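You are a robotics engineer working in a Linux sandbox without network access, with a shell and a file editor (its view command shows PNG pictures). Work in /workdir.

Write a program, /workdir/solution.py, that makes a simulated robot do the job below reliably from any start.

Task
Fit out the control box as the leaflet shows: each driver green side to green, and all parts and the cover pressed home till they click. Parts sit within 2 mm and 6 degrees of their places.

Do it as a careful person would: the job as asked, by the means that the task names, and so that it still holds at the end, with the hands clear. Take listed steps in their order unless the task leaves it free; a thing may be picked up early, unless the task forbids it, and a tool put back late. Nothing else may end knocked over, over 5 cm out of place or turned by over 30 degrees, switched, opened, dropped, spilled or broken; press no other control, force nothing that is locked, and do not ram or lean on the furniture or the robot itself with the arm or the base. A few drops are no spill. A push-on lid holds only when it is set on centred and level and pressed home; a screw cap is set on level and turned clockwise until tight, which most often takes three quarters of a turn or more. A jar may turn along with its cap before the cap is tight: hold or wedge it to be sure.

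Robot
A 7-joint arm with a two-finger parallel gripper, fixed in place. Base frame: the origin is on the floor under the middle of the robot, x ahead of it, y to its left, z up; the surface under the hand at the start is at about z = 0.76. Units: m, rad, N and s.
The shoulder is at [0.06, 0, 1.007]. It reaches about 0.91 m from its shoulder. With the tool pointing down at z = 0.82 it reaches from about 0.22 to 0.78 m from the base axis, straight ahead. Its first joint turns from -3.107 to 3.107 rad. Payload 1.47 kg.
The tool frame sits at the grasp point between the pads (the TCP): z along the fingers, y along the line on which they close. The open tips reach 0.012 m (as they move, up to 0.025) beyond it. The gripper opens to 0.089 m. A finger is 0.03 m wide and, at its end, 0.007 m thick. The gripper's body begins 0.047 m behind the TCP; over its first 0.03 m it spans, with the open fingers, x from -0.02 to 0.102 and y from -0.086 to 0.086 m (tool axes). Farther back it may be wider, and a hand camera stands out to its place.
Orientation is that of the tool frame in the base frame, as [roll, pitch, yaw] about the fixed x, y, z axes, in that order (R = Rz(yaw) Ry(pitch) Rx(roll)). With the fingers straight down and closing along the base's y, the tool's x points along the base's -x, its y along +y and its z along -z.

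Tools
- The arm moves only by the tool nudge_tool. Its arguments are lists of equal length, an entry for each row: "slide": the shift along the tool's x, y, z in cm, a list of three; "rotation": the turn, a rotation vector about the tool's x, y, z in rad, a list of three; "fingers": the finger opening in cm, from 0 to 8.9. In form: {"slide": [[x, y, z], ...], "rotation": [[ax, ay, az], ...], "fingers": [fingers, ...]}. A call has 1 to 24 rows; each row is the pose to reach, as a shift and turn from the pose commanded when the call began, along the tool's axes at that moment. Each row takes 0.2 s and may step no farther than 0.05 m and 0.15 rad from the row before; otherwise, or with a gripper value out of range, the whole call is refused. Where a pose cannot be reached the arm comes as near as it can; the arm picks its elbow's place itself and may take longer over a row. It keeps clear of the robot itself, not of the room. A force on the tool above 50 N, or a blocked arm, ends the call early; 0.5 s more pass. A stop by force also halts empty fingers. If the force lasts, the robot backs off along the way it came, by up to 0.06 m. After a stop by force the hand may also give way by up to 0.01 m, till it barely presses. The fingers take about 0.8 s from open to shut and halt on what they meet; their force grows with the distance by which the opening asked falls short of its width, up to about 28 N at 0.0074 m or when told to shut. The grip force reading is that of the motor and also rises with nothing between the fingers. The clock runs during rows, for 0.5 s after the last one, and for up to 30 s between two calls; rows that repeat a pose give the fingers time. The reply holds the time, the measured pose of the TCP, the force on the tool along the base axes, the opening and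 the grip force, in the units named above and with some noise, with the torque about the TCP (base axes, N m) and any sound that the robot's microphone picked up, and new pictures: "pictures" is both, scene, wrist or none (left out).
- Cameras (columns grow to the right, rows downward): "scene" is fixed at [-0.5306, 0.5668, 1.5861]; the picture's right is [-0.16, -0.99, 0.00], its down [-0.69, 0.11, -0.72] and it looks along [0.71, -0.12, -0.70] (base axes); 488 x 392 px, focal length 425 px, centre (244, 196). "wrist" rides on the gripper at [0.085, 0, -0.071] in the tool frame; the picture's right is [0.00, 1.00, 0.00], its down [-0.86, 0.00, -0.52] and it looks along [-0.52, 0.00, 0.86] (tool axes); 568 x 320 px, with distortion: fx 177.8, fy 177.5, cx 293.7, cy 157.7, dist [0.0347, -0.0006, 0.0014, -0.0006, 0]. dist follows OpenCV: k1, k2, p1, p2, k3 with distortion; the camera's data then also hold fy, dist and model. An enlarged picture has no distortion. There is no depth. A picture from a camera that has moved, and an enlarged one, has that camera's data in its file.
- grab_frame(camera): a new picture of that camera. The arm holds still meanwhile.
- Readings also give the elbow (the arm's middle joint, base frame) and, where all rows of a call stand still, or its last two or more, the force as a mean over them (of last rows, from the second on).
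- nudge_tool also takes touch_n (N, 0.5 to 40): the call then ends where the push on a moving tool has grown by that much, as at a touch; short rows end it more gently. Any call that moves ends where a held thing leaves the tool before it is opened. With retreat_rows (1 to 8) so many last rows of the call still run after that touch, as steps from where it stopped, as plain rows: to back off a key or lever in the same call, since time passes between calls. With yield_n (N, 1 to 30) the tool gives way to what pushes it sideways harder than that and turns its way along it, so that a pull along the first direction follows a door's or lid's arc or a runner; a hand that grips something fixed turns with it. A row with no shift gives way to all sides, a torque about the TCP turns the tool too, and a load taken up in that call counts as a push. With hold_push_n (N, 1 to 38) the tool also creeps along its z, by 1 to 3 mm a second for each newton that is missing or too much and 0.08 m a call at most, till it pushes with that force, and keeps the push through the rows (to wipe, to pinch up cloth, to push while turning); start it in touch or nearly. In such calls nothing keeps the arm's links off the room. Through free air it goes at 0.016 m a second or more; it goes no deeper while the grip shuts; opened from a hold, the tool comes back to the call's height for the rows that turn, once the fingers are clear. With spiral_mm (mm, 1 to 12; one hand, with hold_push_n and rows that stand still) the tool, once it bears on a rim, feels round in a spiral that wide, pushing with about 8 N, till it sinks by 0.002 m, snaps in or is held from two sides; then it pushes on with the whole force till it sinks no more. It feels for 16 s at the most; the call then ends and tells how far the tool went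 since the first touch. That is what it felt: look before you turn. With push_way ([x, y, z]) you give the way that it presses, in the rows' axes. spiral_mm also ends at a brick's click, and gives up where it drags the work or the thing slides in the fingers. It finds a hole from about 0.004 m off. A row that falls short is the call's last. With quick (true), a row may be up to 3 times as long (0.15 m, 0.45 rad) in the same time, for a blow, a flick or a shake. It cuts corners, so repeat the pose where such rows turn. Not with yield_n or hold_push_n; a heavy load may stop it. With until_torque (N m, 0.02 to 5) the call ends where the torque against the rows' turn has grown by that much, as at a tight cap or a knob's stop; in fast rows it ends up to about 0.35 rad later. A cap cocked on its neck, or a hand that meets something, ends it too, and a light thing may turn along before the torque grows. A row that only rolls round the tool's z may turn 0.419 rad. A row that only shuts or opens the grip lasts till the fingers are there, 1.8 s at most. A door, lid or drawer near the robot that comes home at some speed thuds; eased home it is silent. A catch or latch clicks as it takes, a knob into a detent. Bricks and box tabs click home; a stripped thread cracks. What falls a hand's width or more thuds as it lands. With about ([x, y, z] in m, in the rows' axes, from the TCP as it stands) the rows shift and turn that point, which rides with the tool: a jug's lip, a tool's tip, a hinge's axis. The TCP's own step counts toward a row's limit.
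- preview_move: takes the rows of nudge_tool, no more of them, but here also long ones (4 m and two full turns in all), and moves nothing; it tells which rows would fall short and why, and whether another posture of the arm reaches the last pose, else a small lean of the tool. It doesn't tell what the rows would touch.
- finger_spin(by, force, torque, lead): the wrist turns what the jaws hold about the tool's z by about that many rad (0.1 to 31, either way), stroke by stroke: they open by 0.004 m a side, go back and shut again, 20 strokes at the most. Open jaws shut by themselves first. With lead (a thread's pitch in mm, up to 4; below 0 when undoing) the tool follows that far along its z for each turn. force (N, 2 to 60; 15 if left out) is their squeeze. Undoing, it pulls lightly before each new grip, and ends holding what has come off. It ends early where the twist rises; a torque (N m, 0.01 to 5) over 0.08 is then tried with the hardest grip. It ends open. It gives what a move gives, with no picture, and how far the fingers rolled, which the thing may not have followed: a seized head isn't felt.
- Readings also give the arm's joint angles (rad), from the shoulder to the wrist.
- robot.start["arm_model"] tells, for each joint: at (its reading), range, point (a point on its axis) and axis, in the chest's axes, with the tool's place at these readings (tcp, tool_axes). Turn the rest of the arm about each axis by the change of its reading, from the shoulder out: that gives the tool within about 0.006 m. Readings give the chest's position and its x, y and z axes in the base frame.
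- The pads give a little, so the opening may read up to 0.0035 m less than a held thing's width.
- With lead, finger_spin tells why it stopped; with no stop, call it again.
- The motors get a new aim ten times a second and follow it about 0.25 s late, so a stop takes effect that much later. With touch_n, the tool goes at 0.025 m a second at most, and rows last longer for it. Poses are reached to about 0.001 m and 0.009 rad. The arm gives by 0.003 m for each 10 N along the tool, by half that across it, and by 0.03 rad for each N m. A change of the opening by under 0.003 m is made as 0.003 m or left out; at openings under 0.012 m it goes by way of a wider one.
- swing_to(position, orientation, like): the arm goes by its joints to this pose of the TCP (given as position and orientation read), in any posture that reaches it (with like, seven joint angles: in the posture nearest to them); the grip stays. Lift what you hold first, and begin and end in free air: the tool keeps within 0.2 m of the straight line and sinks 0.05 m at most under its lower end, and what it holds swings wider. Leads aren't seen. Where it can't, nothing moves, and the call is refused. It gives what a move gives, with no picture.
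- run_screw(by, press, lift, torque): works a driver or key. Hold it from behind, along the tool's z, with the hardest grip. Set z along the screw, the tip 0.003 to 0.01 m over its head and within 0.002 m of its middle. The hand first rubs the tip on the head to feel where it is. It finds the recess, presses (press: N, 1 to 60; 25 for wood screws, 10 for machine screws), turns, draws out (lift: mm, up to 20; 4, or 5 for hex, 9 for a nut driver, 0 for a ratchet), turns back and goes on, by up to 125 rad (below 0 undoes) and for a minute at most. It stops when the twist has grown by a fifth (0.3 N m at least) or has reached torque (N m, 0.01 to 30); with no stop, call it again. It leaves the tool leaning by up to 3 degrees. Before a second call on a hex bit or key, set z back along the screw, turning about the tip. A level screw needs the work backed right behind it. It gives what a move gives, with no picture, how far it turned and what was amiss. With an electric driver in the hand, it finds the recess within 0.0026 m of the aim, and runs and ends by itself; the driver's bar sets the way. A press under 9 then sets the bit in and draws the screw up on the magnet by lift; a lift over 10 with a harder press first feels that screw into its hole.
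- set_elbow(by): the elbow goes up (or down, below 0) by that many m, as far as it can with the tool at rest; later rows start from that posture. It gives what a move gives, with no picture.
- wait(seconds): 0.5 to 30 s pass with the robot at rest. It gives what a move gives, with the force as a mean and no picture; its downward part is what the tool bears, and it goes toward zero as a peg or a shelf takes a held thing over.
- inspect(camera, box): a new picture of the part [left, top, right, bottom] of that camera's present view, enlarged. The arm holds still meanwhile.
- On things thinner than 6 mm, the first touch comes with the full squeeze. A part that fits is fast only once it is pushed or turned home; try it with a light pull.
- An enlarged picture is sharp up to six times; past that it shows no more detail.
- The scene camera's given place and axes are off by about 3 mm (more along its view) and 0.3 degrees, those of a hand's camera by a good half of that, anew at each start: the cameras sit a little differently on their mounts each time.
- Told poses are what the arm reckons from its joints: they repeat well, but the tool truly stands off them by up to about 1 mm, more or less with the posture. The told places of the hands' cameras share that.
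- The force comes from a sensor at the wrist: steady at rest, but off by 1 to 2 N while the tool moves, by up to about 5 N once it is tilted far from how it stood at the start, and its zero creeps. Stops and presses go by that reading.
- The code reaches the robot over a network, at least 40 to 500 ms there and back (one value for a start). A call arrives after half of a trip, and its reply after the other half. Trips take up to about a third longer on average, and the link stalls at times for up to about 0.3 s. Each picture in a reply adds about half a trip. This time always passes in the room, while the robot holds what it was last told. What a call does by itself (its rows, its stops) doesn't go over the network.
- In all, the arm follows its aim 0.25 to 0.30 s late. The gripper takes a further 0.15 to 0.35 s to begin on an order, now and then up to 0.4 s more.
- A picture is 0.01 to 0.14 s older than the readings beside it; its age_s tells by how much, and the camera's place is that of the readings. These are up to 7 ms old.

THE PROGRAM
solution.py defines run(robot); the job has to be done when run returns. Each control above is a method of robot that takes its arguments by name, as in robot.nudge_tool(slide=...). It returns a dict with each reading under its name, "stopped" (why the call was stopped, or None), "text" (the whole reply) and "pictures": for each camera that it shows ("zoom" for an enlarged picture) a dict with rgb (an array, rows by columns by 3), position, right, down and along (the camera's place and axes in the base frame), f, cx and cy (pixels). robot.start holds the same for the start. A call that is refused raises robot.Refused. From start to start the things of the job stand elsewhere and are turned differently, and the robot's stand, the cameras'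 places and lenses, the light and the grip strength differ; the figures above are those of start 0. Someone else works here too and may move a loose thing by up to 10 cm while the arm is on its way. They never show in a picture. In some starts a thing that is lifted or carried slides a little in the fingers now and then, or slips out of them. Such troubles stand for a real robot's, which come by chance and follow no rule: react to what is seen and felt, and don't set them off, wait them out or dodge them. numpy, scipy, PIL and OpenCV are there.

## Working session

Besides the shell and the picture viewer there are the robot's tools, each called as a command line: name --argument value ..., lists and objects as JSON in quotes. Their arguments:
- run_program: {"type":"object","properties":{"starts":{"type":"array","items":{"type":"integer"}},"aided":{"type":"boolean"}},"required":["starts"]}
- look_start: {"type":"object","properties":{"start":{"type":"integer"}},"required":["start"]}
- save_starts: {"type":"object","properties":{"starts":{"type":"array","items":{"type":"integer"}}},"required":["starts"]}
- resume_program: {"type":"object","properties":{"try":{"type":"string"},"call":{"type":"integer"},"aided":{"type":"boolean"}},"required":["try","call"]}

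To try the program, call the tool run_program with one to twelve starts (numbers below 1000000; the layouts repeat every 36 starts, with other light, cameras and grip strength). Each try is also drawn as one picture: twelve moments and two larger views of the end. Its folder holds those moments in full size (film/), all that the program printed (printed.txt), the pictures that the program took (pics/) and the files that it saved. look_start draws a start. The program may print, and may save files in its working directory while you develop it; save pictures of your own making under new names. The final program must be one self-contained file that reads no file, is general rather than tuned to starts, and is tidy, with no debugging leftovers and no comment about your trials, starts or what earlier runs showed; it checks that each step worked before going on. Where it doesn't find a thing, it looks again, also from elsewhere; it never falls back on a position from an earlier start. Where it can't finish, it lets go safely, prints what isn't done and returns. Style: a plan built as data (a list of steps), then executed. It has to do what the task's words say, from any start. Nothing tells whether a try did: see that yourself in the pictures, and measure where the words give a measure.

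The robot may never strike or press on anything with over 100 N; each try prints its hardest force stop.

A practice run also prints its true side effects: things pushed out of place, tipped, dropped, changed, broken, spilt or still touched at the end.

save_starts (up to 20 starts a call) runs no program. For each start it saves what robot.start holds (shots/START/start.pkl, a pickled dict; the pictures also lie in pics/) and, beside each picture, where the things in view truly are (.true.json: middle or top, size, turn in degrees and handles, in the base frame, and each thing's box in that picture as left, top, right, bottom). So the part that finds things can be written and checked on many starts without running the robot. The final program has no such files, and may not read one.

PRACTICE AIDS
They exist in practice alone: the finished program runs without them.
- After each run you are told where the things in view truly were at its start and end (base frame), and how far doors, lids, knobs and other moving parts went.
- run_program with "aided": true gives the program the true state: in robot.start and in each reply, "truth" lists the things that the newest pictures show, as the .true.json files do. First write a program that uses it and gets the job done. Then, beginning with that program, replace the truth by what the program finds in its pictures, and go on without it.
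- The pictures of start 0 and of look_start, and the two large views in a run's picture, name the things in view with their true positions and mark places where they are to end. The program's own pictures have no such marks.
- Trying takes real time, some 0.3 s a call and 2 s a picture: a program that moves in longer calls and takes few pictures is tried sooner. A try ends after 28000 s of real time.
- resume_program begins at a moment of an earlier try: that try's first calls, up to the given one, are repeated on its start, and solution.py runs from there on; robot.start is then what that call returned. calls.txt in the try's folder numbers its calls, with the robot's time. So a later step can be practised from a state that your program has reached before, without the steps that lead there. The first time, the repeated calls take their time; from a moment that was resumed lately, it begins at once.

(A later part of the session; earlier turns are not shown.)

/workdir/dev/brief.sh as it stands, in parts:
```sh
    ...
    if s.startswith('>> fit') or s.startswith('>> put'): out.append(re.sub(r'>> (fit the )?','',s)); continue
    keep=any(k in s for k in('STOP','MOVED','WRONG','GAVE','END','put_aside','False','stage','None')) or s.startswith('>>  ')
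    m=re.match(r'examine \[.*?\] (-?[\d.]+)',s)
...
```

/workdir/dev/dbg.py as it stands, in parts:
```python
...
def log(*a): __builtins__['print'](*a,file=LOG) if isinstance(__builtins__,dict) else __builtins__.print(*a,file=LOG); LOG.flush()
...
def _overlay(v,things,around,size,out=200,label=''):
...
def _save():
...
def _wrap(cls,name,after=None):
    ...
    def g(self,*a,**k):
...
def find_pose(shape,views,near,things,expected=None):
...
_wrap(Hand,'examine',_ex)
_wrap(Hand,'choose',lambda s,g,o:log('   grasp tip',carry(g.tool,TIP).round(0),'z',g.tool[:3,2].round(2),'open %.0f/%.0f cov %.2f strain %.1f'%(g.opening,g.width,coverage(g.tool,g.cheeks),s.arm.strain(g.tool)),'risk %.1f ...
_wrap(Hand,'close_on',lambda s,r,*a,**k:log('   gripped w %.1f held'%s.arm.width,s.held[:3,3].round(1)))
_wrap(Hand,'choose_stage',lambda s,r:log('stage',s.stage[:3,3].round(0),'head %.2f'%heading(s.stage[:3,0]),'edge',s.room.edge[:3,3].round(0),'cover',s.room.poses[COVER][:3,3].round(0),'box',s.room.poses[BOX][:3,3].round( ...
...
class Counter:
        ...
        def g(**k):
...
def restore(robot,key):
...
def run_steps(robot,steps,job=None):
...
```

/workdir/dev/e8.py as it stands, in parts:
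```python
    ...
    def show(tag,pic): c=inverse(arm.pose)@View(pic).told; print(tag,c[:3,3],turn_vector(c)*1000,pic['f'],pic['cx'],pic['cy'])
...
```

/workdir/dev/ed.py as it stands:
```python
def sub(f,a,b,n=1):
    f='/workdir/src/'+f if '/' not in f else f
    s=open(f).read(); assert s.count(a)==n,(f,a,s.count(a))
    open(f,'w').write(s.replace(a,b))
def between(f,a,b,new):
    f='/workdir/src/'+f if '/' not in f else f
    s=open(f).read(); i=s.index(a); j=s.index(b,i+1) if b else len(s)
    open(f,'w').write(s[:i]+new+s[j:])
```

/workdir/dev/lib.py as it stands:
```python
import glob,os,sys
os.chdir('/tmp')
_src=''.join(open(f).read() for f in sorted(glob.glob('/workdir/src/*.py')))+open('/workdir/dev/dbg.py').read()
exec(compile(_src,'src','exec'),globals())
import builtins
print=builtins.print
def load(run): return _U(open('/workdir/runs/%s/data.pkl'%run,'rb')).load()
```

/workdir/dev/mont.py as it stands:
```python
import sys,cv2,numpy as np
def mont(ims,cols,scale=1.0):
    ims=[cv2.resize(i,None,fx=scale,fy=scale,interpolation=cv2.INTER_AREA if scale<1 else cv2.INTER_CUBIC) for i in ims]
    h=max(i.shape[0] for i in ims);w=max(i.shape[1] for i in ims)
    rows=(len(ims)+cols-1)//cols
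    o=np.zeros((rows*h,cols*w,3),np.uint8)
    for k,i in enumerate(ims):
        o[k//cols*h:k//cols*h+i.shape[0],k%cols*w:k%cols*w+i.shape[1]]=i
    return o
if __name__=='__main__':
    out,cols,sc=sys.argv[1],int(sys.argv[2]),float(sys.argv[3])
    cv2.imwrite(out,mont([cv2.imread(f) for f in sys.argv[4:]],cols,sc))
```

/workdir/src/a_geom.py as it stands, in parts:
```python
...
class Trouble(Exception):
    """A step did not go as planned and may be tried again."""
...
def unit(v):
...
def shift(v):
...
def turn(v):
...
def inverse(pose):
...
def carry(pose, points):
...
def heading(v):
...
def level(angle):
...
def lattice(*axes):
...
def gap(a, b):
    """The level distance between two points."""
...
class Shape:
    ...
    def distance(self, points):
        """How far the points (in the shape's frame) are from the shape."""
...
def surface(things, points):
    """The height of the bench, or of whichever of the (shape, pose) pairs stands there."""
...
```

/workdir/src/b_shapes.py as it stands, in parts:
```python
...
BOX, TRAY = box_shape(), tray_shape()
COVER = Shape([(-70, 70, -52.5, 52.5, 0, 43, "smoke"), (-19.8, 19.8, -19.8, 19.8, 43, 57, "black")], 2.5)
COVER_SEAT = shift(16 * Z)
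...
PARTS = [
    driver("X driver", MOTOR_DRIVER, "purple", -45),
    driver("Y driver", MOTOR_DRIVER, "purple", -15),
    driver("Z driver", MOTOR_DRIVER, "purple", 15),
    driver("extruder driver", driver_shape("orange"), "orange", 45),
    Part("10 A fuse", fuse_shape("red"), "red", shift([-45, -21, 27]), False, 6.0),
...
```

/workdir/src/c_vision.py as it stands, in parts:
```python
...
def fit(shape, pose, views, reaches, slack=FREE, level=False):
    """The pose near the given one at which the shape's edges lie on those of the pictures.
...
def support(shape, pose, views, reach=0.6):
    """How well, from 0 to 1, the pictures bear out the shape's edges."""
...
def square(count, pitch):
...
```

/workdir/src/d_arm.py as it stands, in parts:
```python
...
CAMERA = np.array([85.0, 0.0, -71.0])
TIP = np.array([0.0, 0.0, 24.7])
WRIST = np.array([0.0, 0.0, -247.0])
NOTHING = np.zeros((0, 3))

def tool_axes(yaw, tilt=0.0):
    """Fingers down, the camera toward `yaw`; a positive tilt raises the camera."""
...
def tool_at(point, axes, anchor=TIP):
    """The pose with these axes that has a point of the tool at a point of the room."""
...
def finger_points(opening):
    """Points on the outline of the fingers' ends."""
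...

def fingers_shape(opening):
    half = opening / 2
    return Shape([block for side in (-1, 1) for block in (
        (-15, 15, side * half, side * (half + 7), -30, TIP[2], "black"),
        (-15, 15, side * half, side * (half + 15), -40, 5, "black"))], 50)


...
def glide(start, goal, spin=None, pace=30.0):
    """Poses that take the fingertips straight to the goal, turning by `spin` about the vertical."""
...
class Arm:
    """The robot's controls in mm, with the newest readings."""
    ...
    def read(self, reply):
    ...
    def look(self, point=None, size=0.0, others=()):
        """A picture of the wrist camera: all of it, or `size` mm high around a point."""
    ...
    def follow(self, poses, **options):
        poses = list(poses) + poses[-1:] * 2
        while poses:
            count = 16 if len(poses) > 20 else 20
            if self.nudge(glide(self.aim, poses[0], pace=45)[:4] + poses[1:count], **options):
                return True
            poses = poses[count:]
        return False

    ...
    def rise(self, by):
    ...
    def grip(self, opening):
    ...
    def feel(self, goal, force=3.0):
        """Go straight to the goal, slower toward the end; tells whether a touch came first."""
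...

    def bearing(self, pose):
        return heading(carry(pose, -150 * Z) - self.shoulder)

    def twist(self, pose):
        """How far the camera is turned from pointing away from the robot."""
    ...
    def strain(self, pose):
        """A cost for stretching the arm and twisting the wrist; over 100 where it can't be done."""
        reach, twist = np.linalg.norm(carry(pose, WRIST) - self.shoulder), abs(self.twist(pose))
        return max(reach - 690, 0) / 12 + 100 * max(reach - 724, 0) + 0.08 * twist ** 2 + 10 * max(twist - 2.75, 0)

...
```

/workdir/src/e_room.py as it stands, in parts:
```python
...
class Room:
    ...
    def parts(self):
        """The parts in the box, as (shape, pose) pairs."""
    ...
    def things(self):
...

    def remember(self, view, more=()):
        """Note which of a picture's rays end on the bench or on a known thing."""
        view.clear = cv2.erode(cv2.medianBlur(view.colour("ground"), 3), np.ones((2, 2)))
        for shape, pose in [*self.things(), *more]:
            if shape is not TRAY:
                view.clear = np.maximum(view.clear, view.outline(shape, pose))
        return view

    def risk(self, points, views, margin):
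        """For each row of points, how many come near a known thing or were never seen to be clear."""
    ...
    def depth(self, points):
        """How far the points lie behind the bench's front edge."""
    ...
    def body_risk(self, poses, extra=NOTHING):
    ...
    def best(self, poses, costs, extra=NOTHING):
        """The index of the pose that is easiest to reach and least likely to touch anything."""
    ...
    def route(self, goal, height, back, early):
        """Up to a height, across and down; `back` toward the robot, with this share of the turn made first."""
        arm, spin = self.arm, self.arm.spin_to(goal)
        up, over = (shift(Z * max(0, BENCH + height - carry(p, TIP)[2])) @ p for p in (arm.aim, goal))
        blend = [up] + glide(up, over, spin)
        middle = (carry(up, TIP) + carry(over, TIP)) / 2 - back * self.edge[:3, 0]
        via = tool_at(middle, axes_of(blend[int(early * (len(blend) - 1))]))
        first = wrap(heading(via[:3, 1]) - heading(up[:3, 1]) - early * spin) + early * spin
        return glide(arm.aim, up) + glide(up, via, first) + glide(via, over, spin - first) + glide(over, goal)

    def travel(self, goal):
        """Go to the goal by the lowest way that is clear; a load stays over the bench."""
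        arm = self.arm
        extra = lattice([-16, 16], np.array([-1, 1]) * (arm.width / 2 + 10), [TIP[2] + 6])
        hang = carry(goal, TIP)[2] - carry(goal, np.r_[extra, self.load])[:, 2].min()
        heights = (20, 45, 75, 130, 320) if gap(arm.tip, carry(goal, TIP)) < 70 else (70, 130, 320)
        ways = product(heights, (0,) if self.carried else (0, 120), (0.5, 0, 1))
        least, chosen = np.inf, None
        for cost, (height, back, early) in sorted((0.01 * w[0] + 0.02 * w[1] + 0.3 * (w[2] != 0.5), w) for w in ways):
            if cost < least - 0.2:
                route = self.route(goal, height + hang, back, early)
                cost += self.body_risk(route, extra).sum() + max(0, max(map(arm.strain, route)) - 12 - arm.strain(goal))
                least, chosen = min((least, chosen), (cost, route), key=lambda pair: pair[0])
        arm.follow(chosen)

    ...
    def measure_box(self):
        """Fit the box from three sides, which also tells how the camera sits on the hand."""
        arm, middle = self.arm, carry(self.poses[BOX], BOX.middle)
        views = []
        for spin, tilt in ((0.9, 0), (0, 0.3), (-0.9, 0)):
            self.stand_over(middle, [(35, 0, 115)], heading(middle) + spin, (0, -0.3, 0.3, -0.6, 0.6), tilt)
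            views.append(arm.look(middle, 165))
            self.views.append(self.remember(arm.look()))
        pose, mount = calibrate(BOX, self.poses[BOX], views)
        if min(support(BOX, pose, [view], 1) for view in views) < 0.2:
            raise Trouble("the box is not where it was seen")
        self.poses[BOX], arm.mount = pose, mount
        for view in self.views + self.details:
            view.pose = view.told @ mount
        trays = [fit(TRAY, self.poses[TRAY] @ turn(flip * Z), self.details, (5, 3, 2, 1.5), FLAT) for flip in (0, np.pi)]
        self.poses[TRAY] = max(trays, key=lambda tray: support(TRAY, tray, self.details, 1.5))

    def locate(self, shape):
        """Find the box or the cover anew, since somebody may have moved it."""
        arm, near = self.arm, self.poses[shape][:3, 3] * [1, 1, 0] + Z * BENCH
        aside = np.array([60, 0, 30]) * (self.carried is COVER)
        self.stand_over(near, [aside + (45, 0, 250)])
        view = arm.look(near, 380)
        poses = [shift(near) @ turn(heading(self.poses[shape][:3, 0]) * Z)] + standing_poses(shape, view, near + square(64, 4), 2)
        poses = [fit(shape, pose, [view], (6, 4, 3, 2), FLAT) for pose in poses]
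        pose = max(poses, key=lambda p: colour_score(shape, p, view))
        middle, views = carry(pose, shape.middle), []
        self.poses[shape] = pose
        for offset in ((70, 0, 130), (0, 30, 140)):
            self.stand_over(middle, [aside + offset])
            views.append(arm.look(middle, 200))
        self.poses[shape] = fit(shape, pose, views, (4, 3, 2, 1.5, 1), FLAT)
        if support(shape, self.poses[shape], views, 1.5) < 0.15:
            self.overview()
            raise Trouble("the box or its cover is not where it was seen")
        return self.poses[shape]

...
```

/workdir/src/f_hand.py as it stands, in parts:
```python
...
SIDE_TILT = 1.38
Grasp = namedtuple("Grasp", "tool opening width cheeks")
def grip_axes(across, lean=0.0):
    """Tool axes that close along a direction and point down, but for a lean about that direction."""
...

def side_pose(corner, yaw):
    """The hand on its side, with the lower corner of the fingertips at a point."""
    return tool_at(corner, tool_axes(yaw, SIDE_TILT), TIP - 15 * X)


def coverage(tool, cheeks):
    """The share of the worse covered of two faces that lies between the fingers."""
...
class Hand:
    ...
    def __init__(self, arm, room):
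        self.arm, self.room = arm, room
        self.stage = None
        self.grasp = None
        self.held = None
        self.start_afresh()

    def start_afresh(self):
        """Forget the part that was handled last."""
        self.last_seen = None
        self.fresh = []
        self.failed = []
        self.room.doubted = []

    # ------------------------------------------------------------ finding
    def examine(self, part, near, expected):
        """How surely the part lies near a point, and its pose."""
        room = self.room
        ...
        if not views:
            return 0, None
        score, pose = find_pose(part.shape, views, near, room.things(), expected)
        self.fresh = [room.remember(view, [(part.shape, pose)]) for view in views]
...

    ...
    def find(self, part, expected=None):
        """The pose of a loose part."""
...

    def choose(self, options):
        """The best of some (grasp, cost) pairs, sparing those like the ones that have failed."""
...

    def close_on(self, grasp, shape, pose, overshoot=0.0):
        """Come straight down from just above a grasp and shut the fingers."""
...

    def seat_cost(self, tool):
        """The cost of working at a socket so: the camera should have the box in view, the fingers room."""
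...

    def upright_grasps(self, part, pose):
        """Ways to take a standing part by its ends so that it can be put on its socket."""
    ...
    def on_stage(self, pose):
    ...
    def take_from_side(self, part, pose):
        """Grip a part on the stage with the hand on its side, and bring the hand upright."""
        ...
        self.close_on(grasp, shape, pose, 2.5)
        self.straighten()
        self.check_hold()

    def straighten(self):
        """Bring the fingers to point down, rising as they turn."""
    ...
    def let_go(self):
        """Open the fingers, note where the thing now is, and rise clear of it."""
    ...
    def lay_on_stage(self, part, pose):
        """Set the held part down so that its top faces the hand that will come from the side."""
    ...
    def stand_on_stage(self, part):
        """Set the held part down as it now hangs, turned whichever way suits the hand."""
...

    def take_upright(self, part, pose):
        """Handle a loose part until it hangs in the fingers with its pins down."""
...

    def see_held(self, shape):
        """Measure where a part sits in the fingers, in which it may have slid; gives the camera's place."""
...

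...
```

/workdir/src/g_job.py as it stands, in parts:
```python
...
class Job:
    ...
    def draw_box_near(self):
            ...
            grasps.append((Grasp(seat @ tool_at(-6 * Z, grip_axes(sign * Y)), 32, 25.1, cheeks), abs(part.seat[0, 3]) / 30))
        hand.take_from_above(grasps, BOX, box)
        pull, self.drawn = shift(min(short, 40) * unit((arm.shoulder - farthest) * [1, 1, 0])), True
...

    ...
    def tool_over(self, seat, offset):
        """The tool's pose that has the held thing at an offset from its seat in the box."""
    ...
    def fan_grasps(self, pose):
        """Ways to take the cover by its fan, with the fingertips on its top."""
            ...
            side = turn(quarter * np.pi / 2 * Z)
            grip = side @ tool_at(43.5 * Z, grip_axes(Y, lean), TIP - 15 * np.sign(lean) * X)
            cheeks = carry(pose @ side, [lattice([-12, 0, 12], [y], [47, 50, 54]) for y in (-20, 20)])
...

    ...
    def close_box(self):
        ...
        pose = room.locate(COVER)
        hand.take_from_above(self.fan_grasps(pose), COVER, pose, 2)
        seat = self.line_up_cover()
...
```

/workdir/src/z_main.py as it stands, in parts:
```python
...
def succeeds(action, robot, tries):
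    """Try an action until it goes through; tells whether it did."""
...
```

View /tmp/m.png

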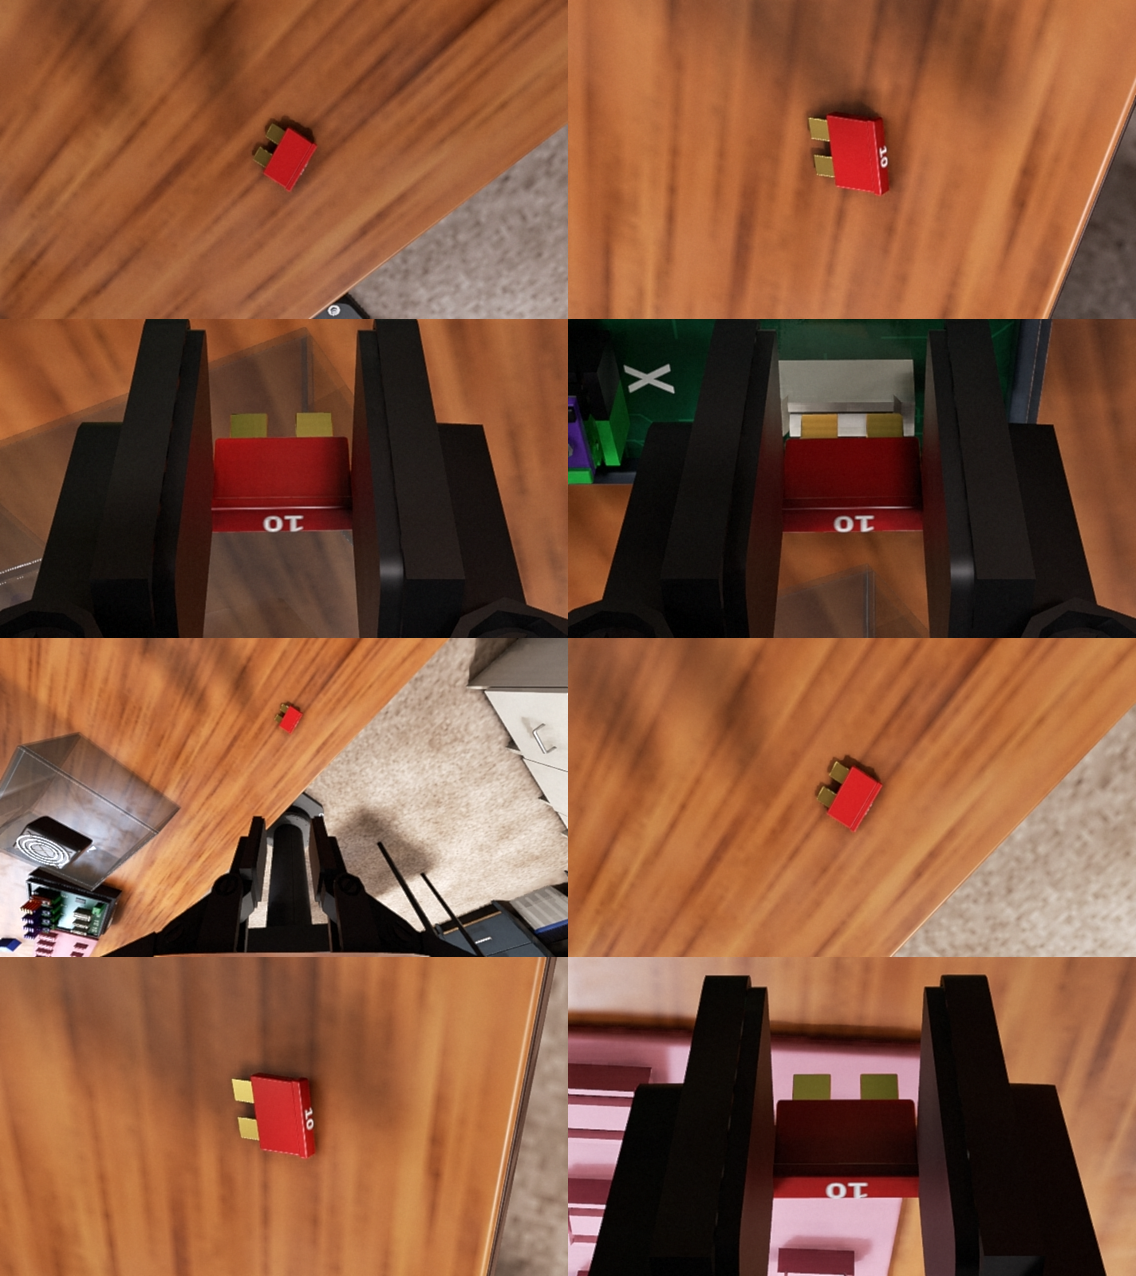

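```bash
cd /workdir; cat > dev/show.py <<'E'
exec(open('/workdir/dev/lib.py').read())
# show.py run:k[:size] ... -> both views of the k-th pose record with all things drawn
for a in sys.argv[1:]:
    run,k,*size=a.split(':'); D=[d for d in load(run) if d['kind']=='pose']; d=D[int(k)]
    for v in d['views']: _overlay(v,[(d['shape'],d['result'][1])]+list(d['things']),carry(d['result'][1],d['shape'].middle),float(size[0]) if size else 90,out=400,label='%s %s/%d'%(run,k,len(D)))
PICS+=[0*PICS[0]]*(-len(PICS)%4)
cv2.imwrite('/tmp/m.png',np.concatenate([np.concatenate(PICS[i:i+4],1) for i in range(0,len(PICS),4)]))
E
python3 dev/show.py 022_start2:14 022_start2:-1 022_start0:14 022_start0:15; python3 - <<'E'
import cv2,glob
a=cv2.imread('/tmp/m.png')
fs=sorted(glob.glob('/workdir/runs/022_start0/pics/*.png')); print([f[-12:-9] for f in fs[100:118]])
E
```

```text
['410', '413', '414', '415', '417', '428', '429', '430', '432', '443', '444', '445', '447', '461', '462', '463', '465', '477']
```

View /tmp/m.png

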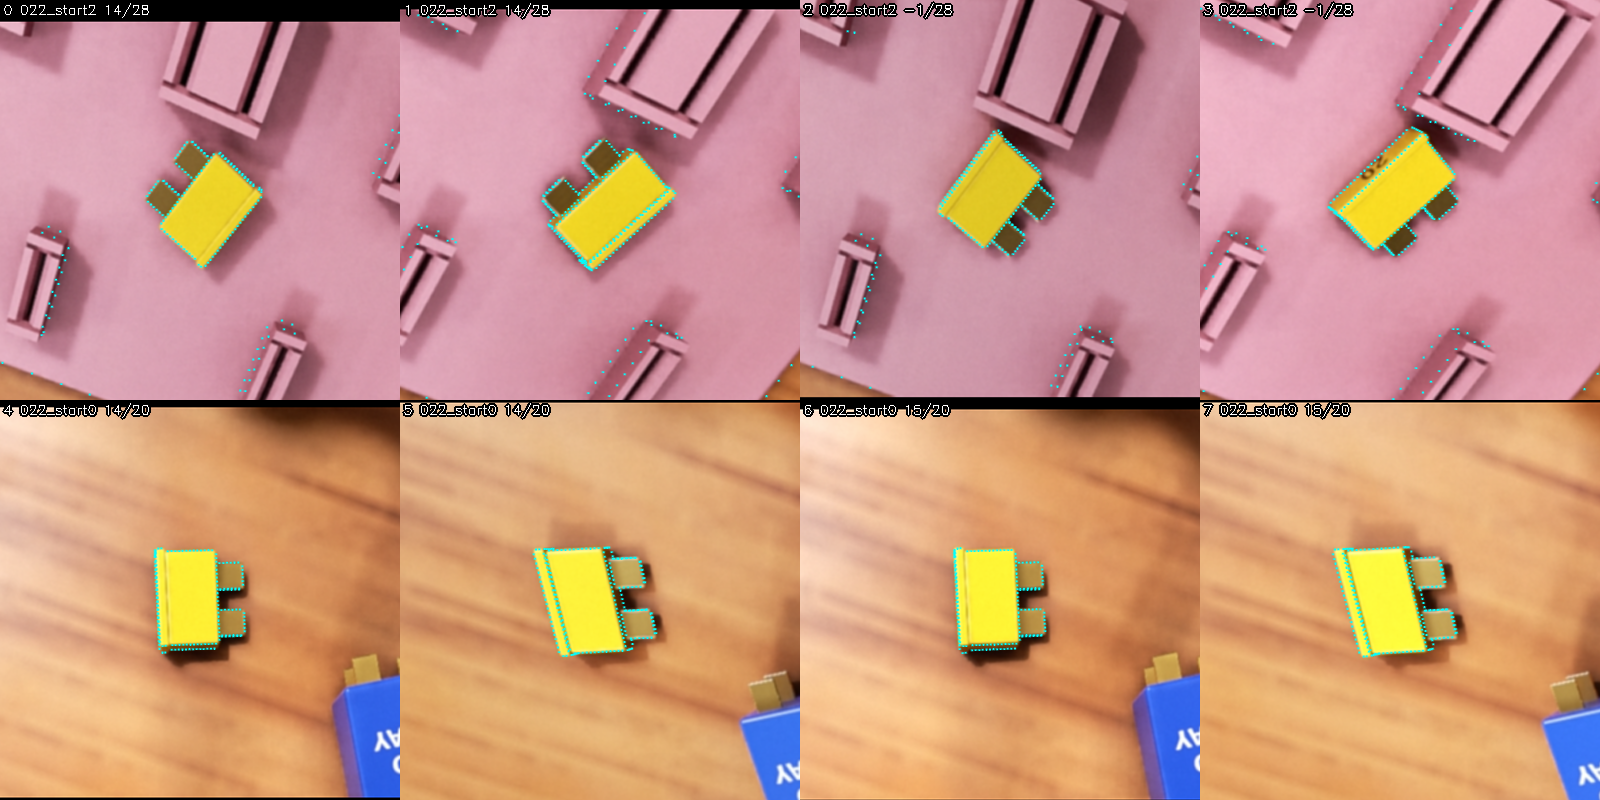

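```bash
cd /workdir; python3 dev/mont.py /tmp/m.png 2 1.2 runs/022_start0/pics/{413,428,443,461}_zoom.png; grep -n "" runs/022_start0/calls.txt | sed -n '365,380p' | tr '\n' ';'; ls runs/022_start0/film
```

```text
365:365 655.4 s inspect;366:366 659.4 s nudge_tool;367:367 661.8 s nudge_tool;368:368 661.8 s inspect;369:369 662.0 s inspect;370:370 662.1 s inspect;371:371 664.6 s nudge_tool;372:372 664.6 s inspect;373:373 671.4 s nudge_tool;374:374 673.6 s nudge_tool;375:375 675.0 s nudge_tool;376:376 677.2 s nudge_tool;377:377 678.4 s nudge_tool;378:378 679.8 s nudge_tool;379:379 681.4 s nudge_tool;380:380 685.4 s nudge_tool;00_0s.png
01_44s.png
02_69s.png
03_122s.png
04_175s.png
05_223s.png
06_310s.png
07_391s.png
08_544s.png
09_749s.png
10_835s.png
11_954s.png
```

View /tmp/m.png

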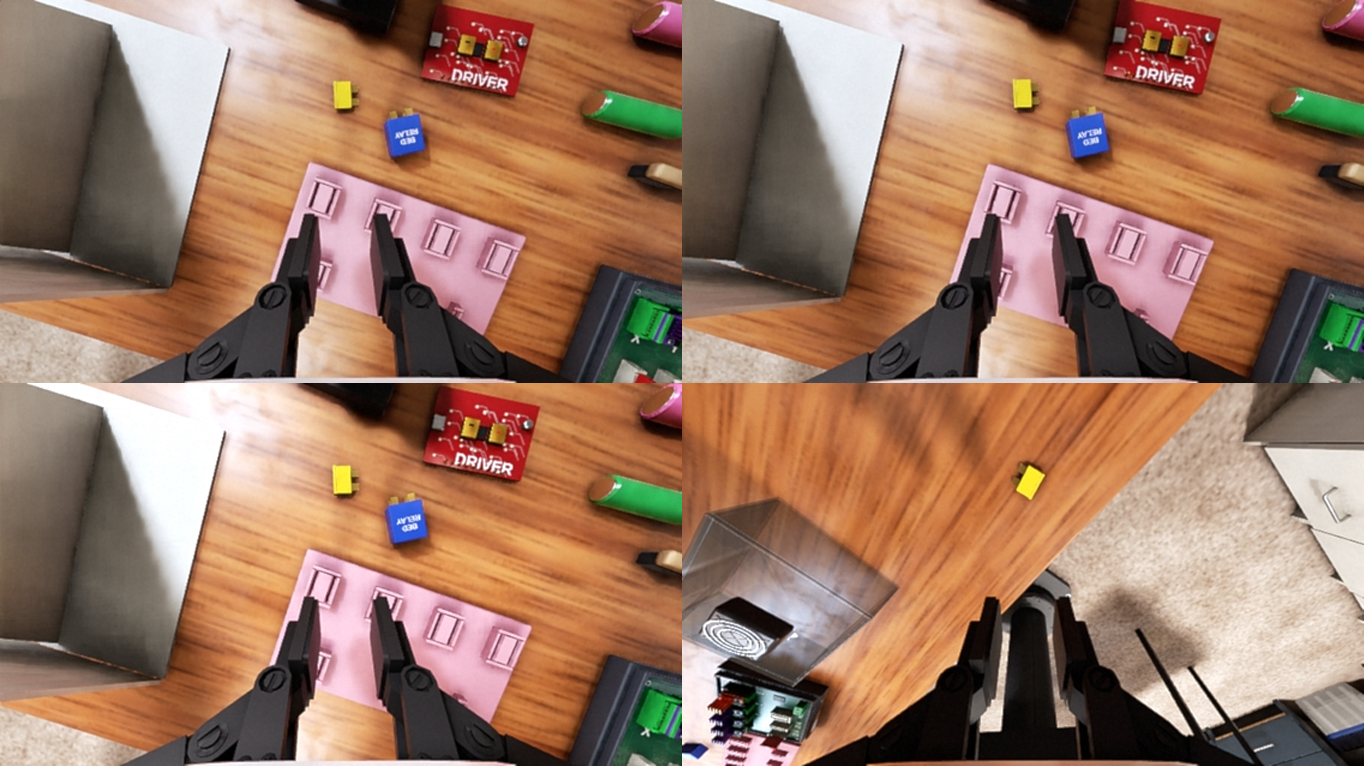

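```bash
cd /workdir; cat >> dev/lib.py <<'E'
class Stub:
    start=None; Refused=RuntimeError
def offline(key):
    job=restore(Stub(),key); job.arm.route=[]
    def follow(poses,**k):
        a=job.arm; a.route=list(poses); a.aim=a.pose=a.route[-1]; a.tip=carry(a.pose,TIP); a.joints=a.joints.copy(); a.joints[6]=-a.twist(a.pose); return False
    job.arm.follow=follow
    return job
E
cat > dev/t8.py <<'E'
exec(open('/workdir/dev/lib.py').read())
job=offline('33897_563'); arm,room,hand=job.arm,job.room,job.hand
pose=room.poses[COVER]; g=hand.choose(list(job.fan_grasps(pose))); arm.follow([g.tool]); arm.width=40; hand.close_on(g,COVER,pose)
seats = [COVER_SEAT @ turn(flip * Z) for flip in (0, np.pi)]
seat = seats[room.best([job.tool_over(s, 50 * Z) for s in seats], [0, 0])]
room.travel(job.tool_over(seat,50*Z))
for p in arm.route[::2]: print(carry(p,TIP).round(0),'reach %.0f twist %.2f risk %.1f'%(np.linalg.norm(carry(p,WRIST)-arm.shoulder),arm.twist(p),room.body_risk([p])[0]))
E
python3 dev/t8.py; sed -n '555,563p' runs/022_start4/calls.txt; grep -c . runs/022_start4/printed.txt; python3 - <<'E'
exec(open('/workdir/dev/lib.py').read())
for d in load('022_start10'):
    t=[t['centre'] for t in (d['truth'] or []) if isinstance(t,dict) and t['name']=='ten-amp fuse']
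    if t: print(t,end=' ')
E
```

```text
[ 713. -293.  827.] reach 722 twist -1.00 risk 0.0
[ 713. -293.  874.] reach 730 twist -1.00 risk 0.0
[ 712. -259.  874.] reach 715 twist -0.81 risk 0.0
[ 711. -224.  874.] reach 703 twist -0.62 risk 0.0
[ 710. -189.  874.] reach 692 twist -0.43 risk 0.0
[ 709. -155.  874.] reach 682 twist -0.24 risk 0.0
[ 709. -120.  874.] reach 674 twist -0.06 risk 0.0
[708. -86. 874.] reach 668 twist 0.12 risk 0.0
555 993.6 s nudge_tool
556 997.4 s nudge_tool
557 999.4 s nudge_tool
558 1000.7 s nudge_tool
559 1002.2 s nudge_tool
560 1004.0 s nudge_tool
561 1008.0 s nudge_tool
562 1009.9 s nudge_tool
563 1011.5 s nudge_tool
0
[[0.874, -0.129, 0.762]] [[0.874, -0.129, 0.762]] [[0.874, -0.129, 0.762]] [[0.874, -0.129, 0.762]] [[0.874, -0.129, 0.762]] [[0.874, -0.129, 0.762]] [[0.874, -0.129, 0.762]] [[0.874, -0.129, 0.762]] [[0.874, -0.129, 0.762]] [[0.874, -0.129, 0.762]] [[0.874, -0.129, 0.762]] [[0.874, -0.129, 0.762]] [[0.874, -0.129, 0.762]] [[0.874, -0.129, 0.762]] 
```

```bash
cd /workdir; cp -r src old/src_ctx4b; python3 - <<'E'
exec(open('/workdir/dev/ed.py').read())
# ---- reach
sub('d_arm.py','NOTHING = np.zeros((0, 3))','REACH = 721.0\nNOTHING = np.zeros((0, 3))')
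sub('d_arm.py','''        poses = list(poses) + poses[-1:] * 2
''','''        poses = [self.within_reach(pose) for pose in list(poses) + poses[-1:] * 2]
''')
sub('d_arm.py','''    def bearing(self, pose):''','''    def within_reach(self, pose):
        """The pose, drawn level toward the robot if the arm is too short for it."""
        lever = carry(pose, WRIST) - self.shoulder
        excess = np.hypot(*lever[:2]) - np.sqrt(max(REACH ** 2 - lever[2] ** 2, 0))
        return shift(-max(excess, 0) * unit(lever * [1, 1, 0])) @ pose

    def bearing(self, pose):''')
sub('d_arm.py','return max(reach - 690, 0) / 12 + 100 * max(reach - 724, 0) + 0.08','return max(reach - 690, 0) / 12 + 100 * max(reach - REACH + 3, 0) + 0.08')
sub('e_room.py','''        return glide(arm.aim, up) + glide(up, via, first) + glide(via, over, spin - first) + glide(over, goal)
''','''        legs = glide(arm.aim, up) + glide(up, via, first) + glide(via, over, spin - first) + glide(over, goal)
        return [arm.within_reach(pose) for pose in legs]
''')
sub('e_room.py','''                cost += self.body_risk(route, extra).sum() + max(0, max(map(arm.strain, route)) - 12 - arm.strain(goal))
''','''                cost += self.body_risk(route, extra).sum() + 10 * max(max(abs(arm.twist(p)) for p in route) - 2.9, 0)
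''')
E
sed -n '/def route/,/arm.follow(chosen)/p' src/e_room.py
```

```text
    def route(self, goal, height, back, early):
        """Up to a height, across and down; `back` toward the robot, with this share of the turn made first."""
        arm, spin = self.arm, self.arm.spin_to(goal)
        up, over = (shift(Z * max(0, BENCH + height - carry(p, TIP)[2])) @ p for p in (arm.aim, goal))
        blend = [up] + glide(up, over, spin)
        middle = (carry(up, TIP) + carry(over, TIP)) / 2 - back * self.edge[:3, 0]
        via = tool_at(middle, axes_of(blend[int(early * (len(blend) - 1))]))
        first = wrap(heading(via[:3, 1]) - heading(up[:3, 1]) - early * spin) + early * spin
        legs = glide(arm.aim, up) + glide(up, via, first) + glide(via, over, spin - first) + glide(over, goal)
        return [arm.within_reach(pose) for pose in legs]

    def travel(self, goal):
        """Go to the goal by the lowest way that is clear; a load stays over the bench."""
        arm = self.arm
        extra = lattice([-16, 16], np.array([-1, 1]) * (arm.width / 2 + 10), [TIP[2] + 6])
        hang = carry(goal, TIP)[2] - carry(goal, np.r_[extra, self.load])[:, 2].min()
        heights = (20, 45, 75, 130, 320) if gap(arm.tip, carry(goal, TIP)) < 70 else (70, 130, 320)
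        ways = product(heights, (0,) if self.carried else (0, 120), (0.5, 0, 1))
        least, chosen = np.inf, None
        for cost, (height, back, early) in sorted((0.01 * w[0] + 0.02 * w[1] + 0.3 * (w[2] != 0.5), w) for w in ways):
            if cost < least - 0.2:
                route = self.route(goal, height + hang, back, early)
                cost += self.body_risk(route, extra).sum() + 10 * max(max(abs(arm.twist(p)) for p in route) - 2.9, 0)
                least, chosen = min((least, chosen), (cost, route), key=lambda pair: pair[0])
        arm.follow(chosen)
```

```bash
cd /workdir; python3 - <<'E'
exec(open('/workdir/dev/ed.py').read())
sub('d_arm.py','''def fingers_shape(opening):''','''def swept_points(opening):
    """Points around the space that the fingers' ends pass through as they shut."""
    ys = np.linspace(-1, 1, 13)
    sides = [lattice([-15, 15], ys * (opening / 2 + thick), [z]) for z, thick in ((20, 7.3), (14, 8), (7, 11), (0, 15))]
    return np.concatenate([lattice(np.linspace(-15, 15, 11), ys * (opening / 2 + 7), [TIP[2]]), *sides])


def fingers_shape(opening):''')
sub('e_room.py','''    def remember(self, view, more=()):''','''    def relief(self, middle):
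        """A function for the height, with a little margin, of what stands under points near a place."""
        heights = surface(self.things(), (middle + square(181, 1)).reshape(-1, 3))
        heights = cv2.dilate(heights.reshape(181, 181), np.ones((3, 3)))
        return lambda points: heights[tuple(np.clip(points - middle + 90.5, 0, 180).astype(int).T[:2])]

    def refit(self, shape, views):
        """Make a big thing's pose better with close pictures of a piece of it."""
        poses = self.poses[shape], fit(shape, self.poses[shape], views, (3, 2, 1.5, 1), (2, 2, 0.01, 1e-4, 1e-4, 0.02))
        self.poses[shape] = max(poses, key=lambda pose: support(shape, pose, views, 1))

    def remember(self, view, more=()):''')
sub('f_hand.py','''        score, pose = find_pose(''','''        for shape in (BOX, TRAY):
            if shape.distance(carry(inverse(room.poses[shape]), [near]))[0] < 15:
                room.refit(shape, views)
        score, pose = find_pose(''')
sub('f_hand.py','''def side_pose(corner, yaw):
    """The hand on its side, with the lower corner of the fingertips at a point."""
    return tool_at(corner, tool_axes(yaw, SIDE_TILT), TIP - 15 * X)
''','''def tilted_pose(corner, yaw, tilt=SIDE_TILT):
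    """The hand tilted, or on its side, with the lower corner of the fingertips at a point."""
    return tool_at(corner, tool_axes(yaw, tilt), TIP - 15 * X)
''')
sub('f_hand.py','side_pose(','tilted_pose(',2)
sub('f_hand.py','''        self.failed = []
''','''        self.failed = []
        self.drags = 0
''')
between('f_hand.py','    def choose(self, options):','    def seat_cost','''    def finger_risk(self, tools, openings):
        fingers = np.array([carry(tool, finger_points(opening)) for tool, opening in zip(tools, openings)])
        return 0.6 * self.room.risk(fingers, self.fresh or self.room.views, 1.5)

    def choose(self, options):
        """The best of some (grasp, cost) pairs and its cost, sparing those like the ones that have failed."""
        options = [option for option in options if self.arm.strain(option[0].tool) < 100]
        if not options:
            return None, np.inf
        grasps, costs = zip(*options)
        tools = np.array([grasp.tool for grasp in grasps])
        costs = costs + self.finger_risk(tools, [grasp.opening for grasp in grasps])
        for tool, (point, spread) in product(self.failed, ((TIP, 6), (CAMERA, 50))):
            costs += 2.5 * np.exp(-(np.linalg.norm((tools - tool)[:, :3] @ [*point, 1], axis=1) / spread) ** 2)
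        best = self.room.best(tools, costs)
        return grasps[best], costs[best]

    def close_on(self, grasp, shape, pose, overshoot=0.0, anyhow=False):
        """Come straight down from just above a grasp and shut the fingers, if need be on whatever sides they meet."""
        arm = self.arm
        arm.grip(grasp.opening)
        self.tare = arm.force[2]
        if arm.feel(shift(-overshoot * Z) @ grasp.tool):
            arm.rise(0.3)
        self.failed.append(grasp.tool)
        if arm.pose[2, 3] - grasp.tool[2, 3] > 2.5 and coverage(arm.pose, grasp.cheeks) < 0.3:
            raise Trouble("the fingers came down on something")
        arm.grip(0)
        self.grasp = grasp._replace(width=max(arm.width + 0.5, 4.5)) if anyhow else grasp
        self.check_hold()
        self.held = inverse(arm.pose) @ pose
        self.held[1, 3] -= carry(inverse(arm.pose), grasp.cheeks)[..., 1].mean()
        spans = [np.linspace(lo, hi, 2 + int((hi - lo) / 35)) for lo, hi in zip(shape.lo.min(0), shape.hi.max(0))]
        self.room.carried, self.room.load = shape, carry(self.held, lattice(*spans))

    def check_hold(self):
        if abs(self.arm.width - self.grasp.width + 0.5) > 2:
            raise Trouble("the fingers don't hold it as they should")

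    def take_from_above(self, grasp, shape, pose, overshoot=0.0, anyhow=False):
        if grasp is None:
            raise Trouble("the fingers have no room")
        self.room.travel(shift(32 * Z) @ grasp.tool)
        self.close_on(grasp, shape, pose, overshoot, anyhow)

    def lift_alone(self):
        """Lift a part a little, and make sure by the weight that nothing else comes with it."""
        arm, start = self.arm, self.arm.aim
        arm.rise(14)
        arm.grip(0)
        self.check_hold()
        if self.tare - arm.force[2] > 0.5:
            arm.feel(start)
            self.let_go()
            raise Trouble("the fingers caught hold of something else")
        self.failed.pop()

    def top_grasps(self, part, pose):
        """Ways to take a lying part from above, squarely or not, with their costs."""
        shape, ground = part.shape, self.room.relief(pose[:3, 3])
        corners = carry(pose, shape.corners)
        spare = np.clip(0.075 * np.ptp(corners[:, 2]), 0.6, 2)
        for axis, swing, margin in product(range(3), np.arange(-2, 3) * 0.35, (5, 2.5)):
            across, cheeks = carry(turn(swing * Z), pose[:3, axis]), carry(pose, shape.cheeks(axis))
            if abs(across[2]) > 0.65:
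                continue
            if abs(across[2]) < 0.04:
                across = unit(across * [1, 1, 0])
            extent, middle = corners @ across, cheeks.mean((0, 1))
            middle += across * ((extent.min() + extent.max()) / 2 - middle @ across)
            opening, down = np.ptp(extent) + 2 * margin, grip_axes(across)[:3, 2]
            swept = swept_points(opening)
            for lean, slide in product(np.arange(-5, 6) * 0.15, np.arange(-4, 5) * 4):
                axes = grip_axes(across, lean)
                tool = tool_at(middle + slide * unit(axes[:3, 0] * [1, 1, 0]), axes)
                points = carry(tool, swept)
                tool = shift(down * ((points[:, 2] - ground(points)).min() - spare) / -down[2]) @ tool
                covered = coverage(tool, cheeks)
                cost = (1, 0, 3)[axis] + 5 * abs(swing) + 3 * abs(lean) + 6 * (1 - covered) + 2.5 - margin / 2 + abs(slide) / 12
                if covered > 0.25:
                    for flip in (0, np.pi):
                        yield Grasp(tool @ turn(flip * Z), opening, np.ptp(extent), cheeks), cost

    def drag(self, part, pose):
        """With a fingertip on its top, draw a part to where it has more room or is nearer; gives its new pose."""
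        arm, room = self.arm, self.room
        corners, middle = carry(pose, part.shape.corners), carry(pose, part.shape.middle)
        floor, top = corners[:, 2].min(), middle * [1, 1, 0] + Z * corners[:, 2].max()
        foot = carry(pose, lattice(*np.linspace(part.shape.lo.min(0), part.shape.hi.max(0), 3).T))
        foot[:, 2] = floor + 2.5
        ring = np.array([top + radius * level(a) for radius in (15, 24) for a in np.arange(12) * np.pi / 6])
        ring[:, 2] = floor + 2.5
        pulls = np.array([length * level(a) for length in (12, 22, 40, 65, 95) for a in np.arange(24) * np.pi / 12])
        ways = np.concatenate([foot + share * pulls[:, None] for share in (0.25, 0.5, 0.75, 1)], 1)
        views = self.fresh + room.views[-1:]
        costs = 0.3 * room.risk(ways, views, 1.5) + 0.2 * room.risk(ring + pulls[:, None], views, 1.5)
        costs += [max(gap(top + pull, arm.shoulder) - 710, 0) / 8 + gap(pull, 0) / 30
                  + max(45 - room.depth(top + pull), 0)
                  + np.ptp(surface(room.things(), foot + pull)) for pull in pulls]
        pull = pulls[costs.argmin()]
        tools = [tilted_pose(top, yaw, tilt) for yaw in np.arange(24) * np.pi / 12 for tilt in (0.25, 0.45, 0.6, 0.75)]
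        costs = room.body_risk([shift(pull) @ tool for tool in tools]) + [3 * tool[2, 0] for tool in tools]
        for share in (0, 0.5, 1):
            costs += self.finger_risk([shift(share * pull) @ tool for tool in tools], [0] * len(tools))
        tool = tools[room.best(tools, costs)]
        self.drags += 1
        room.travel(shift(25 * Z) @ tool)
        arm.grip(0)
        arm.feel(shift(-4 * Z) @ tool)
        start = shift(-1.3 * Z) @ arm.pose
        arm.follow([start] * 2 + glide(start, shift(pull) @ start, pace=3), touch_n=14)
        pose = shift((arm.pose - start)[:3, 3] * [1, 1, 0]) @ pose
        self.last_seen = carry(pose, part.shape.middle)
        arm.rise(30)
        arm.grip(32)
        return pose

''')
between('f_hand.py','    def take_upright(self, part, pose):','    def see_held','''    def bring_to_stage(self, part, pose):
        """Carry a lying part to the stage, or else first drag it into the open; gives its new pose."""
        grasp, cost = self.choose(self.top_grasps(part, pose))
        if cost > 9 + 3 * self.drags:
            return self.drag(part, pose)
        thin = np.ptp(carry(pose, part.shape.corners)[:, 2]) < 8
        self.take_from_above(grasp, part.shape, pose, 2.5 * thin, anyhow=True)
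        self.lift_alone()
        return self.lay_on_stage(part, pose)

    def take_upright(self, part, pose):
        """Handle a loose part until it hangs in the fingers with its pins down."""
        for _ in range(8):
            grasp, cost = self.choose(self.upright_grasps(part, pose) if pose[2, 2] > 0.97 else [])
            if cost < 20:
                self.take_from_above(grasp, part.shape, pose)
                self.lift_alone()
                return
            if self.on_stage(pose):
                self.take_from_side(part, pose)
                if not part.keyed and self.held[2, 2] < -0.9 and abs(self.held[1, 1]) > 0.9:
                    return
                expected = self.stand_on_stage(part)
            else:
                expected = self.bring_to_stage(part, pose)
            pose = self.find(part, expected)
        raise Trouble(f"the {part.name} won't stay upright")

''')
sub('f_hand.py','''        self.straighten()
        self.check_hold()
''','''        self.straighten()
        self.check_hold()
        self.failed.pop()
''')
sub('f_hand.py','''        self.held = None
        self.start_afresh()''','''        self.held = None
        self.tare = 0.0
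        self.start_afresh()''')
sub('g_job.py','hand.take_from_above(grasps, BOX, box)','hand.take_from_above(hand.choose(grasps)[0], BOX, box)')
sub('g_job.py','hand.take_from_above(self.fan_grasps(pose), COVER, pose, 2)','hand.take_from_above(hand.choose(self.fan_grasps(pose))[0], COVER, pose, 2)')
sub('g_job.py','grip = side @ tool_at(43.5 * Z,','grip = side @ tool_at(44.6 * Z,')
sub('g_job.py','COVER, pose, 2)','COVER, pose, 3)')
sub('e_room.py','views.append(arm.look(middle, 165))','views.append(arm.look(middle, 165, self.parts()))')
sub('e_room.py','views.append(arm.look(middle, 200))','views.append(arm.look(middle, 200, self.parts() * (shape is BOX)))')
D='/workdir/dev/dbg.py'
between(D,"_wrap(Hand,'choose',","_wrap(Hand,'close_on'","""def _ch(s,r,o):
    g,c=r
    if g: log('   grasp %.1f tip'%c,carry(g.tool,TIP).round(0),'z',g.tool[:3,2].round(2),'cam %.1f open %.0f/%.0f cov %.2f strain %.1f'%(heading(g.tool[:3,0]),g.opening,g.width,coverage(g.tool,g.cheeks),s.arm.strain(g.tool)),'risk %.1f %.1f'%(s.room.risk(carry(g.tool,finger_points(g.opening))[None],s.fresh or s.room.views,1.5)[0],s.room.body_risk([g.tool])[0]))
_wrap(Hand,'choose',_ch)
_wrap(Hand,'lift_alone',lambda s,r:log('   weight %.2f'%(s.tare-s.arm.force[2])))
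_wrap(Hand,'drag',lambda s,r,part,pose:log('   DRAG',pose[:3,3].round(0),'->',r[:3,3].round(0),'z',s.arm.pose[:3,2].round(2)))
_fe=Arm.feel
def _feel(self,goal,*a,**k):
    r=_fe(self,goal,*a,**k); d=self.pose[2,3]-goal[2,3]
    if d>7: log('     early touch %.1f'%d,self.force)
    return r
Arm.feel=_feel
""")
E
sed -i "s/'STOP','MOVED'/'STOP','DRAG','early','MOVED'/" dev/brief.sh
cat > dev/e10.py <<'E'
def run(robot):
    job=run_steps(robot,[0]); arm,room,hand=job.arm,job.room,job.hand
    try:
        r=arm.robot.nudge_tool(slide=[[0,0,0]]*4,rotation=[[0,0,0]]*4,fingers=[3.2]*4); log(r['text'],list(r))
        far=room.edge[0,3]>550
        for part in ([PARTS[4],PARTS[6]] if far else [PARTS[5]]):
            CUR[0]=part.colour
            def act():
                pose=hand.find(part)
                for _ in range(5):
                    pose=hand.find(part,hand.bring_to_stage(part,pose))
                    if gap(pose[:3,3],hand.stage[:3,3])<30: return
            for _ in range(4):
                if succeeds(act,robot,1): break
                succeeds(hand.recover,robot,3)
            hand.start_afresh(); hand.stage=shift([0,-45,0])@hand.stage
        for shape,seat,w in ((TRAY,shift([-22.7,27.5,12]),25.2),(BOX,PARTS[1].seat,25.1)):
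            seat=room.poses[shape]@seat
            cheeks = carry(seat, [lattice([-8, 0, 8], [side * 12.55], [-5, -1]) for side in (-1, 1)])
            def act():
                hand.take_from_above(hand.choose([(Grasp(seat @ tool_at(-5 * Z, grip_axes(s * Y)), 34, w, cheeks),0) for s in (1,-1)])[0],shape,room.poses[shape])
                a=arm.aim; arm.rise(14); arm.grip(0); log('weight',hand.tare-arm.force[2],arm.force); arm.feel(a); hand.let_go()
            succeeds(act,robot,1)
    finally: _save()
E
bash dev/mk.sh dev/dbg.py dev/e10.py
```

```text
(no output)
```

run_program --starts '[2,10]' --aided true

```text
start 2: the program ran to its end; ended at 160 s after 91 calls; force stops 0; side effects: none; picture: runs/023_start2/film.png
truly, at the start (base frame, m): control box middle [0.611, 0.025, 0.774], turned 75.0 degrees; motor driver middle [0.477, 0.246, 0.767], turned -27.0 degrees; motor driver middle [0.659, 0.267, 0.767], turned -96.0 degrees; motor driver middle [0.69, 0.193, 0.767], turned -14.0 degrees; extruder driver middle [0.509, 0.32, 0.767], turned 17.0 degrees; ten-amp fuse middle [0.529, 0.136, 0.762], turned -22.0 degrees; twenty-amp fuse middle [0.592, 0.213, 0.767], turned 71.0 degrees; bed relay middle [0.477, 0.068, 0.768], turned -152.0 degrees; fan cover middle [0.567, -0.178, 0.789], turned 102.0 degrees
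truly, at the end (base frame, m): control box middle [0.611, 0.024, 0.774], turned 75.0 degrees; motor driver middle [0.477, 0.246, 0.767], turned -27.0 degrees; motor driver middle [0.659, 0.267, 0.767], turned -96.0 degrees; motor driver middle [0.69, 0.193, 0.767], turned -14.0 degrees; extruder driver middle [0.509, 0.32, 0.767], turned 17.0 degrees; ten-amp fuse middle [0.529, 0.136, 0.762], turned -22.0 degrees; twenty-amp fuse middle [0.504, -0.402, 0.762], turned 17.0 degrees; bed relay middle [0.477, 0.068, 0.768], turned -152.0 degrees; fan cover middle [0.567, -0.178, 0.789], turned 102.0 degrees; flux brush middle [0.715, 0.04, 0.769], turned -90.0 degrees; lithium cell middle [0.748, 0.119, 0.769], turned -85.0 degrees; test cradle clamp middle [0.8, 0.007, 0.847], turned to 105.0 degrees (shut 0.0, open 105.0); antistatic holder middle [0.593, 0.24, 0.766], turned -90.0 degrees; test cradle middle [0.805, -0.06, 0.776], turned -90.0 degrees; lithium cell middle [0.811, 0.109, 0.769], turned -85.0 degrees; red banana plug middle [0.843, -0.08, 0.793], turned -90.0 degrees
truly, parts that move: test cradle clamp turns from 0 (shut) to 105 (open) degrees: 105 at the start, 105 to 105 on the way, 105 at the end; soldering station power switch turns from -12 (shut) to 12 (open) degrees: -12 at the start, -12 to -12 on the way, -12 at the end; soldering station heat dial turns from 0 (shut) to 180 (open) degrees: 0 at the start, 0 to 0 on the way, 0 at the end

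start 10: the program ran to its end; ended at 163 s after 90 calls; force stops 0; side effects: none; picture: runs/023_start10/film.png
truly, at the start (base frame, m): control box middle [0.75, -0.023, 0.774], turned -101.0 degrees; motor driver middle [0.629, 0.015, 0.767], turned -77.0 degrees; motor driver middle [0.65, 0.242, 0.767], turned -141.0 degrees; motor driver middle [0.654, 0.104, 0.767], turned -26.0 degrees; extruder driver middle [0.735, 0.087, 0.772], turned 29.0 degrees; twenty-amp fuse middle [0.643, -0.098, 0.762], turned 135.0 degrees; bed relay middle [0.843, 0.103, 0.768], turned -149.0 degrees; fan cover middle [0.716, -0.225, 0.789], turned -107.0 degrees
truly, at the end (base frame, m): control box middle [0.751, -0.02, 0.774], turned -101.0 degrees; motor driver middle [0.629, 0.015, 0.767], turned -77.0 degrees; motor driver middle [0.65, 0.242, 0.767], turned -141.0 degrees; motor driver middle [0.654, 0.104, 0.767], turned -26.0 degrees; extruder driver middle [0.735, 0.087, 0.772], turned 29.0 degrees; ten-amp fuse middle [0.653, 0.182, 0.762], turned -44.0 degrees; twenty-amp fuse middle [0.643, -0.098, 0.762], turned 135.0 degrees; bed relay middle [0.648, 0.142, 0.768], turned -43.0 degrees; fan cover middle [0.716, -0.225, 0.789], turned -107.0 degrees; flux brush middle [0.865, -0.01, 0.769], turned -90.0 degrees; lithium cell middle [0.898, 0.069, 0.769], turned -85.0 degrees; test cradle clamp middle [0.95, -0.043, 0.847], turned to 105.0 degrees (shut 0.0, open 105.0); antistatic holder middle [0.755, 0.17, 0.766], turned -91.0 degrees; lithium cell middle [0.961, 0.059, 0.769], turned -85.0 degrees; test cradle middle [0.955, -0.11, 0.776], turned -90.0 degrees; black banana plug middle [0.993, -0.09, 0.793], turned -90.0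 degrees
truly, parts that move: test cradle clamp turns from 0 (shut) to 105 (open) degrees: 105 at the start, 105 to 105 on the way, 105 at the end
```

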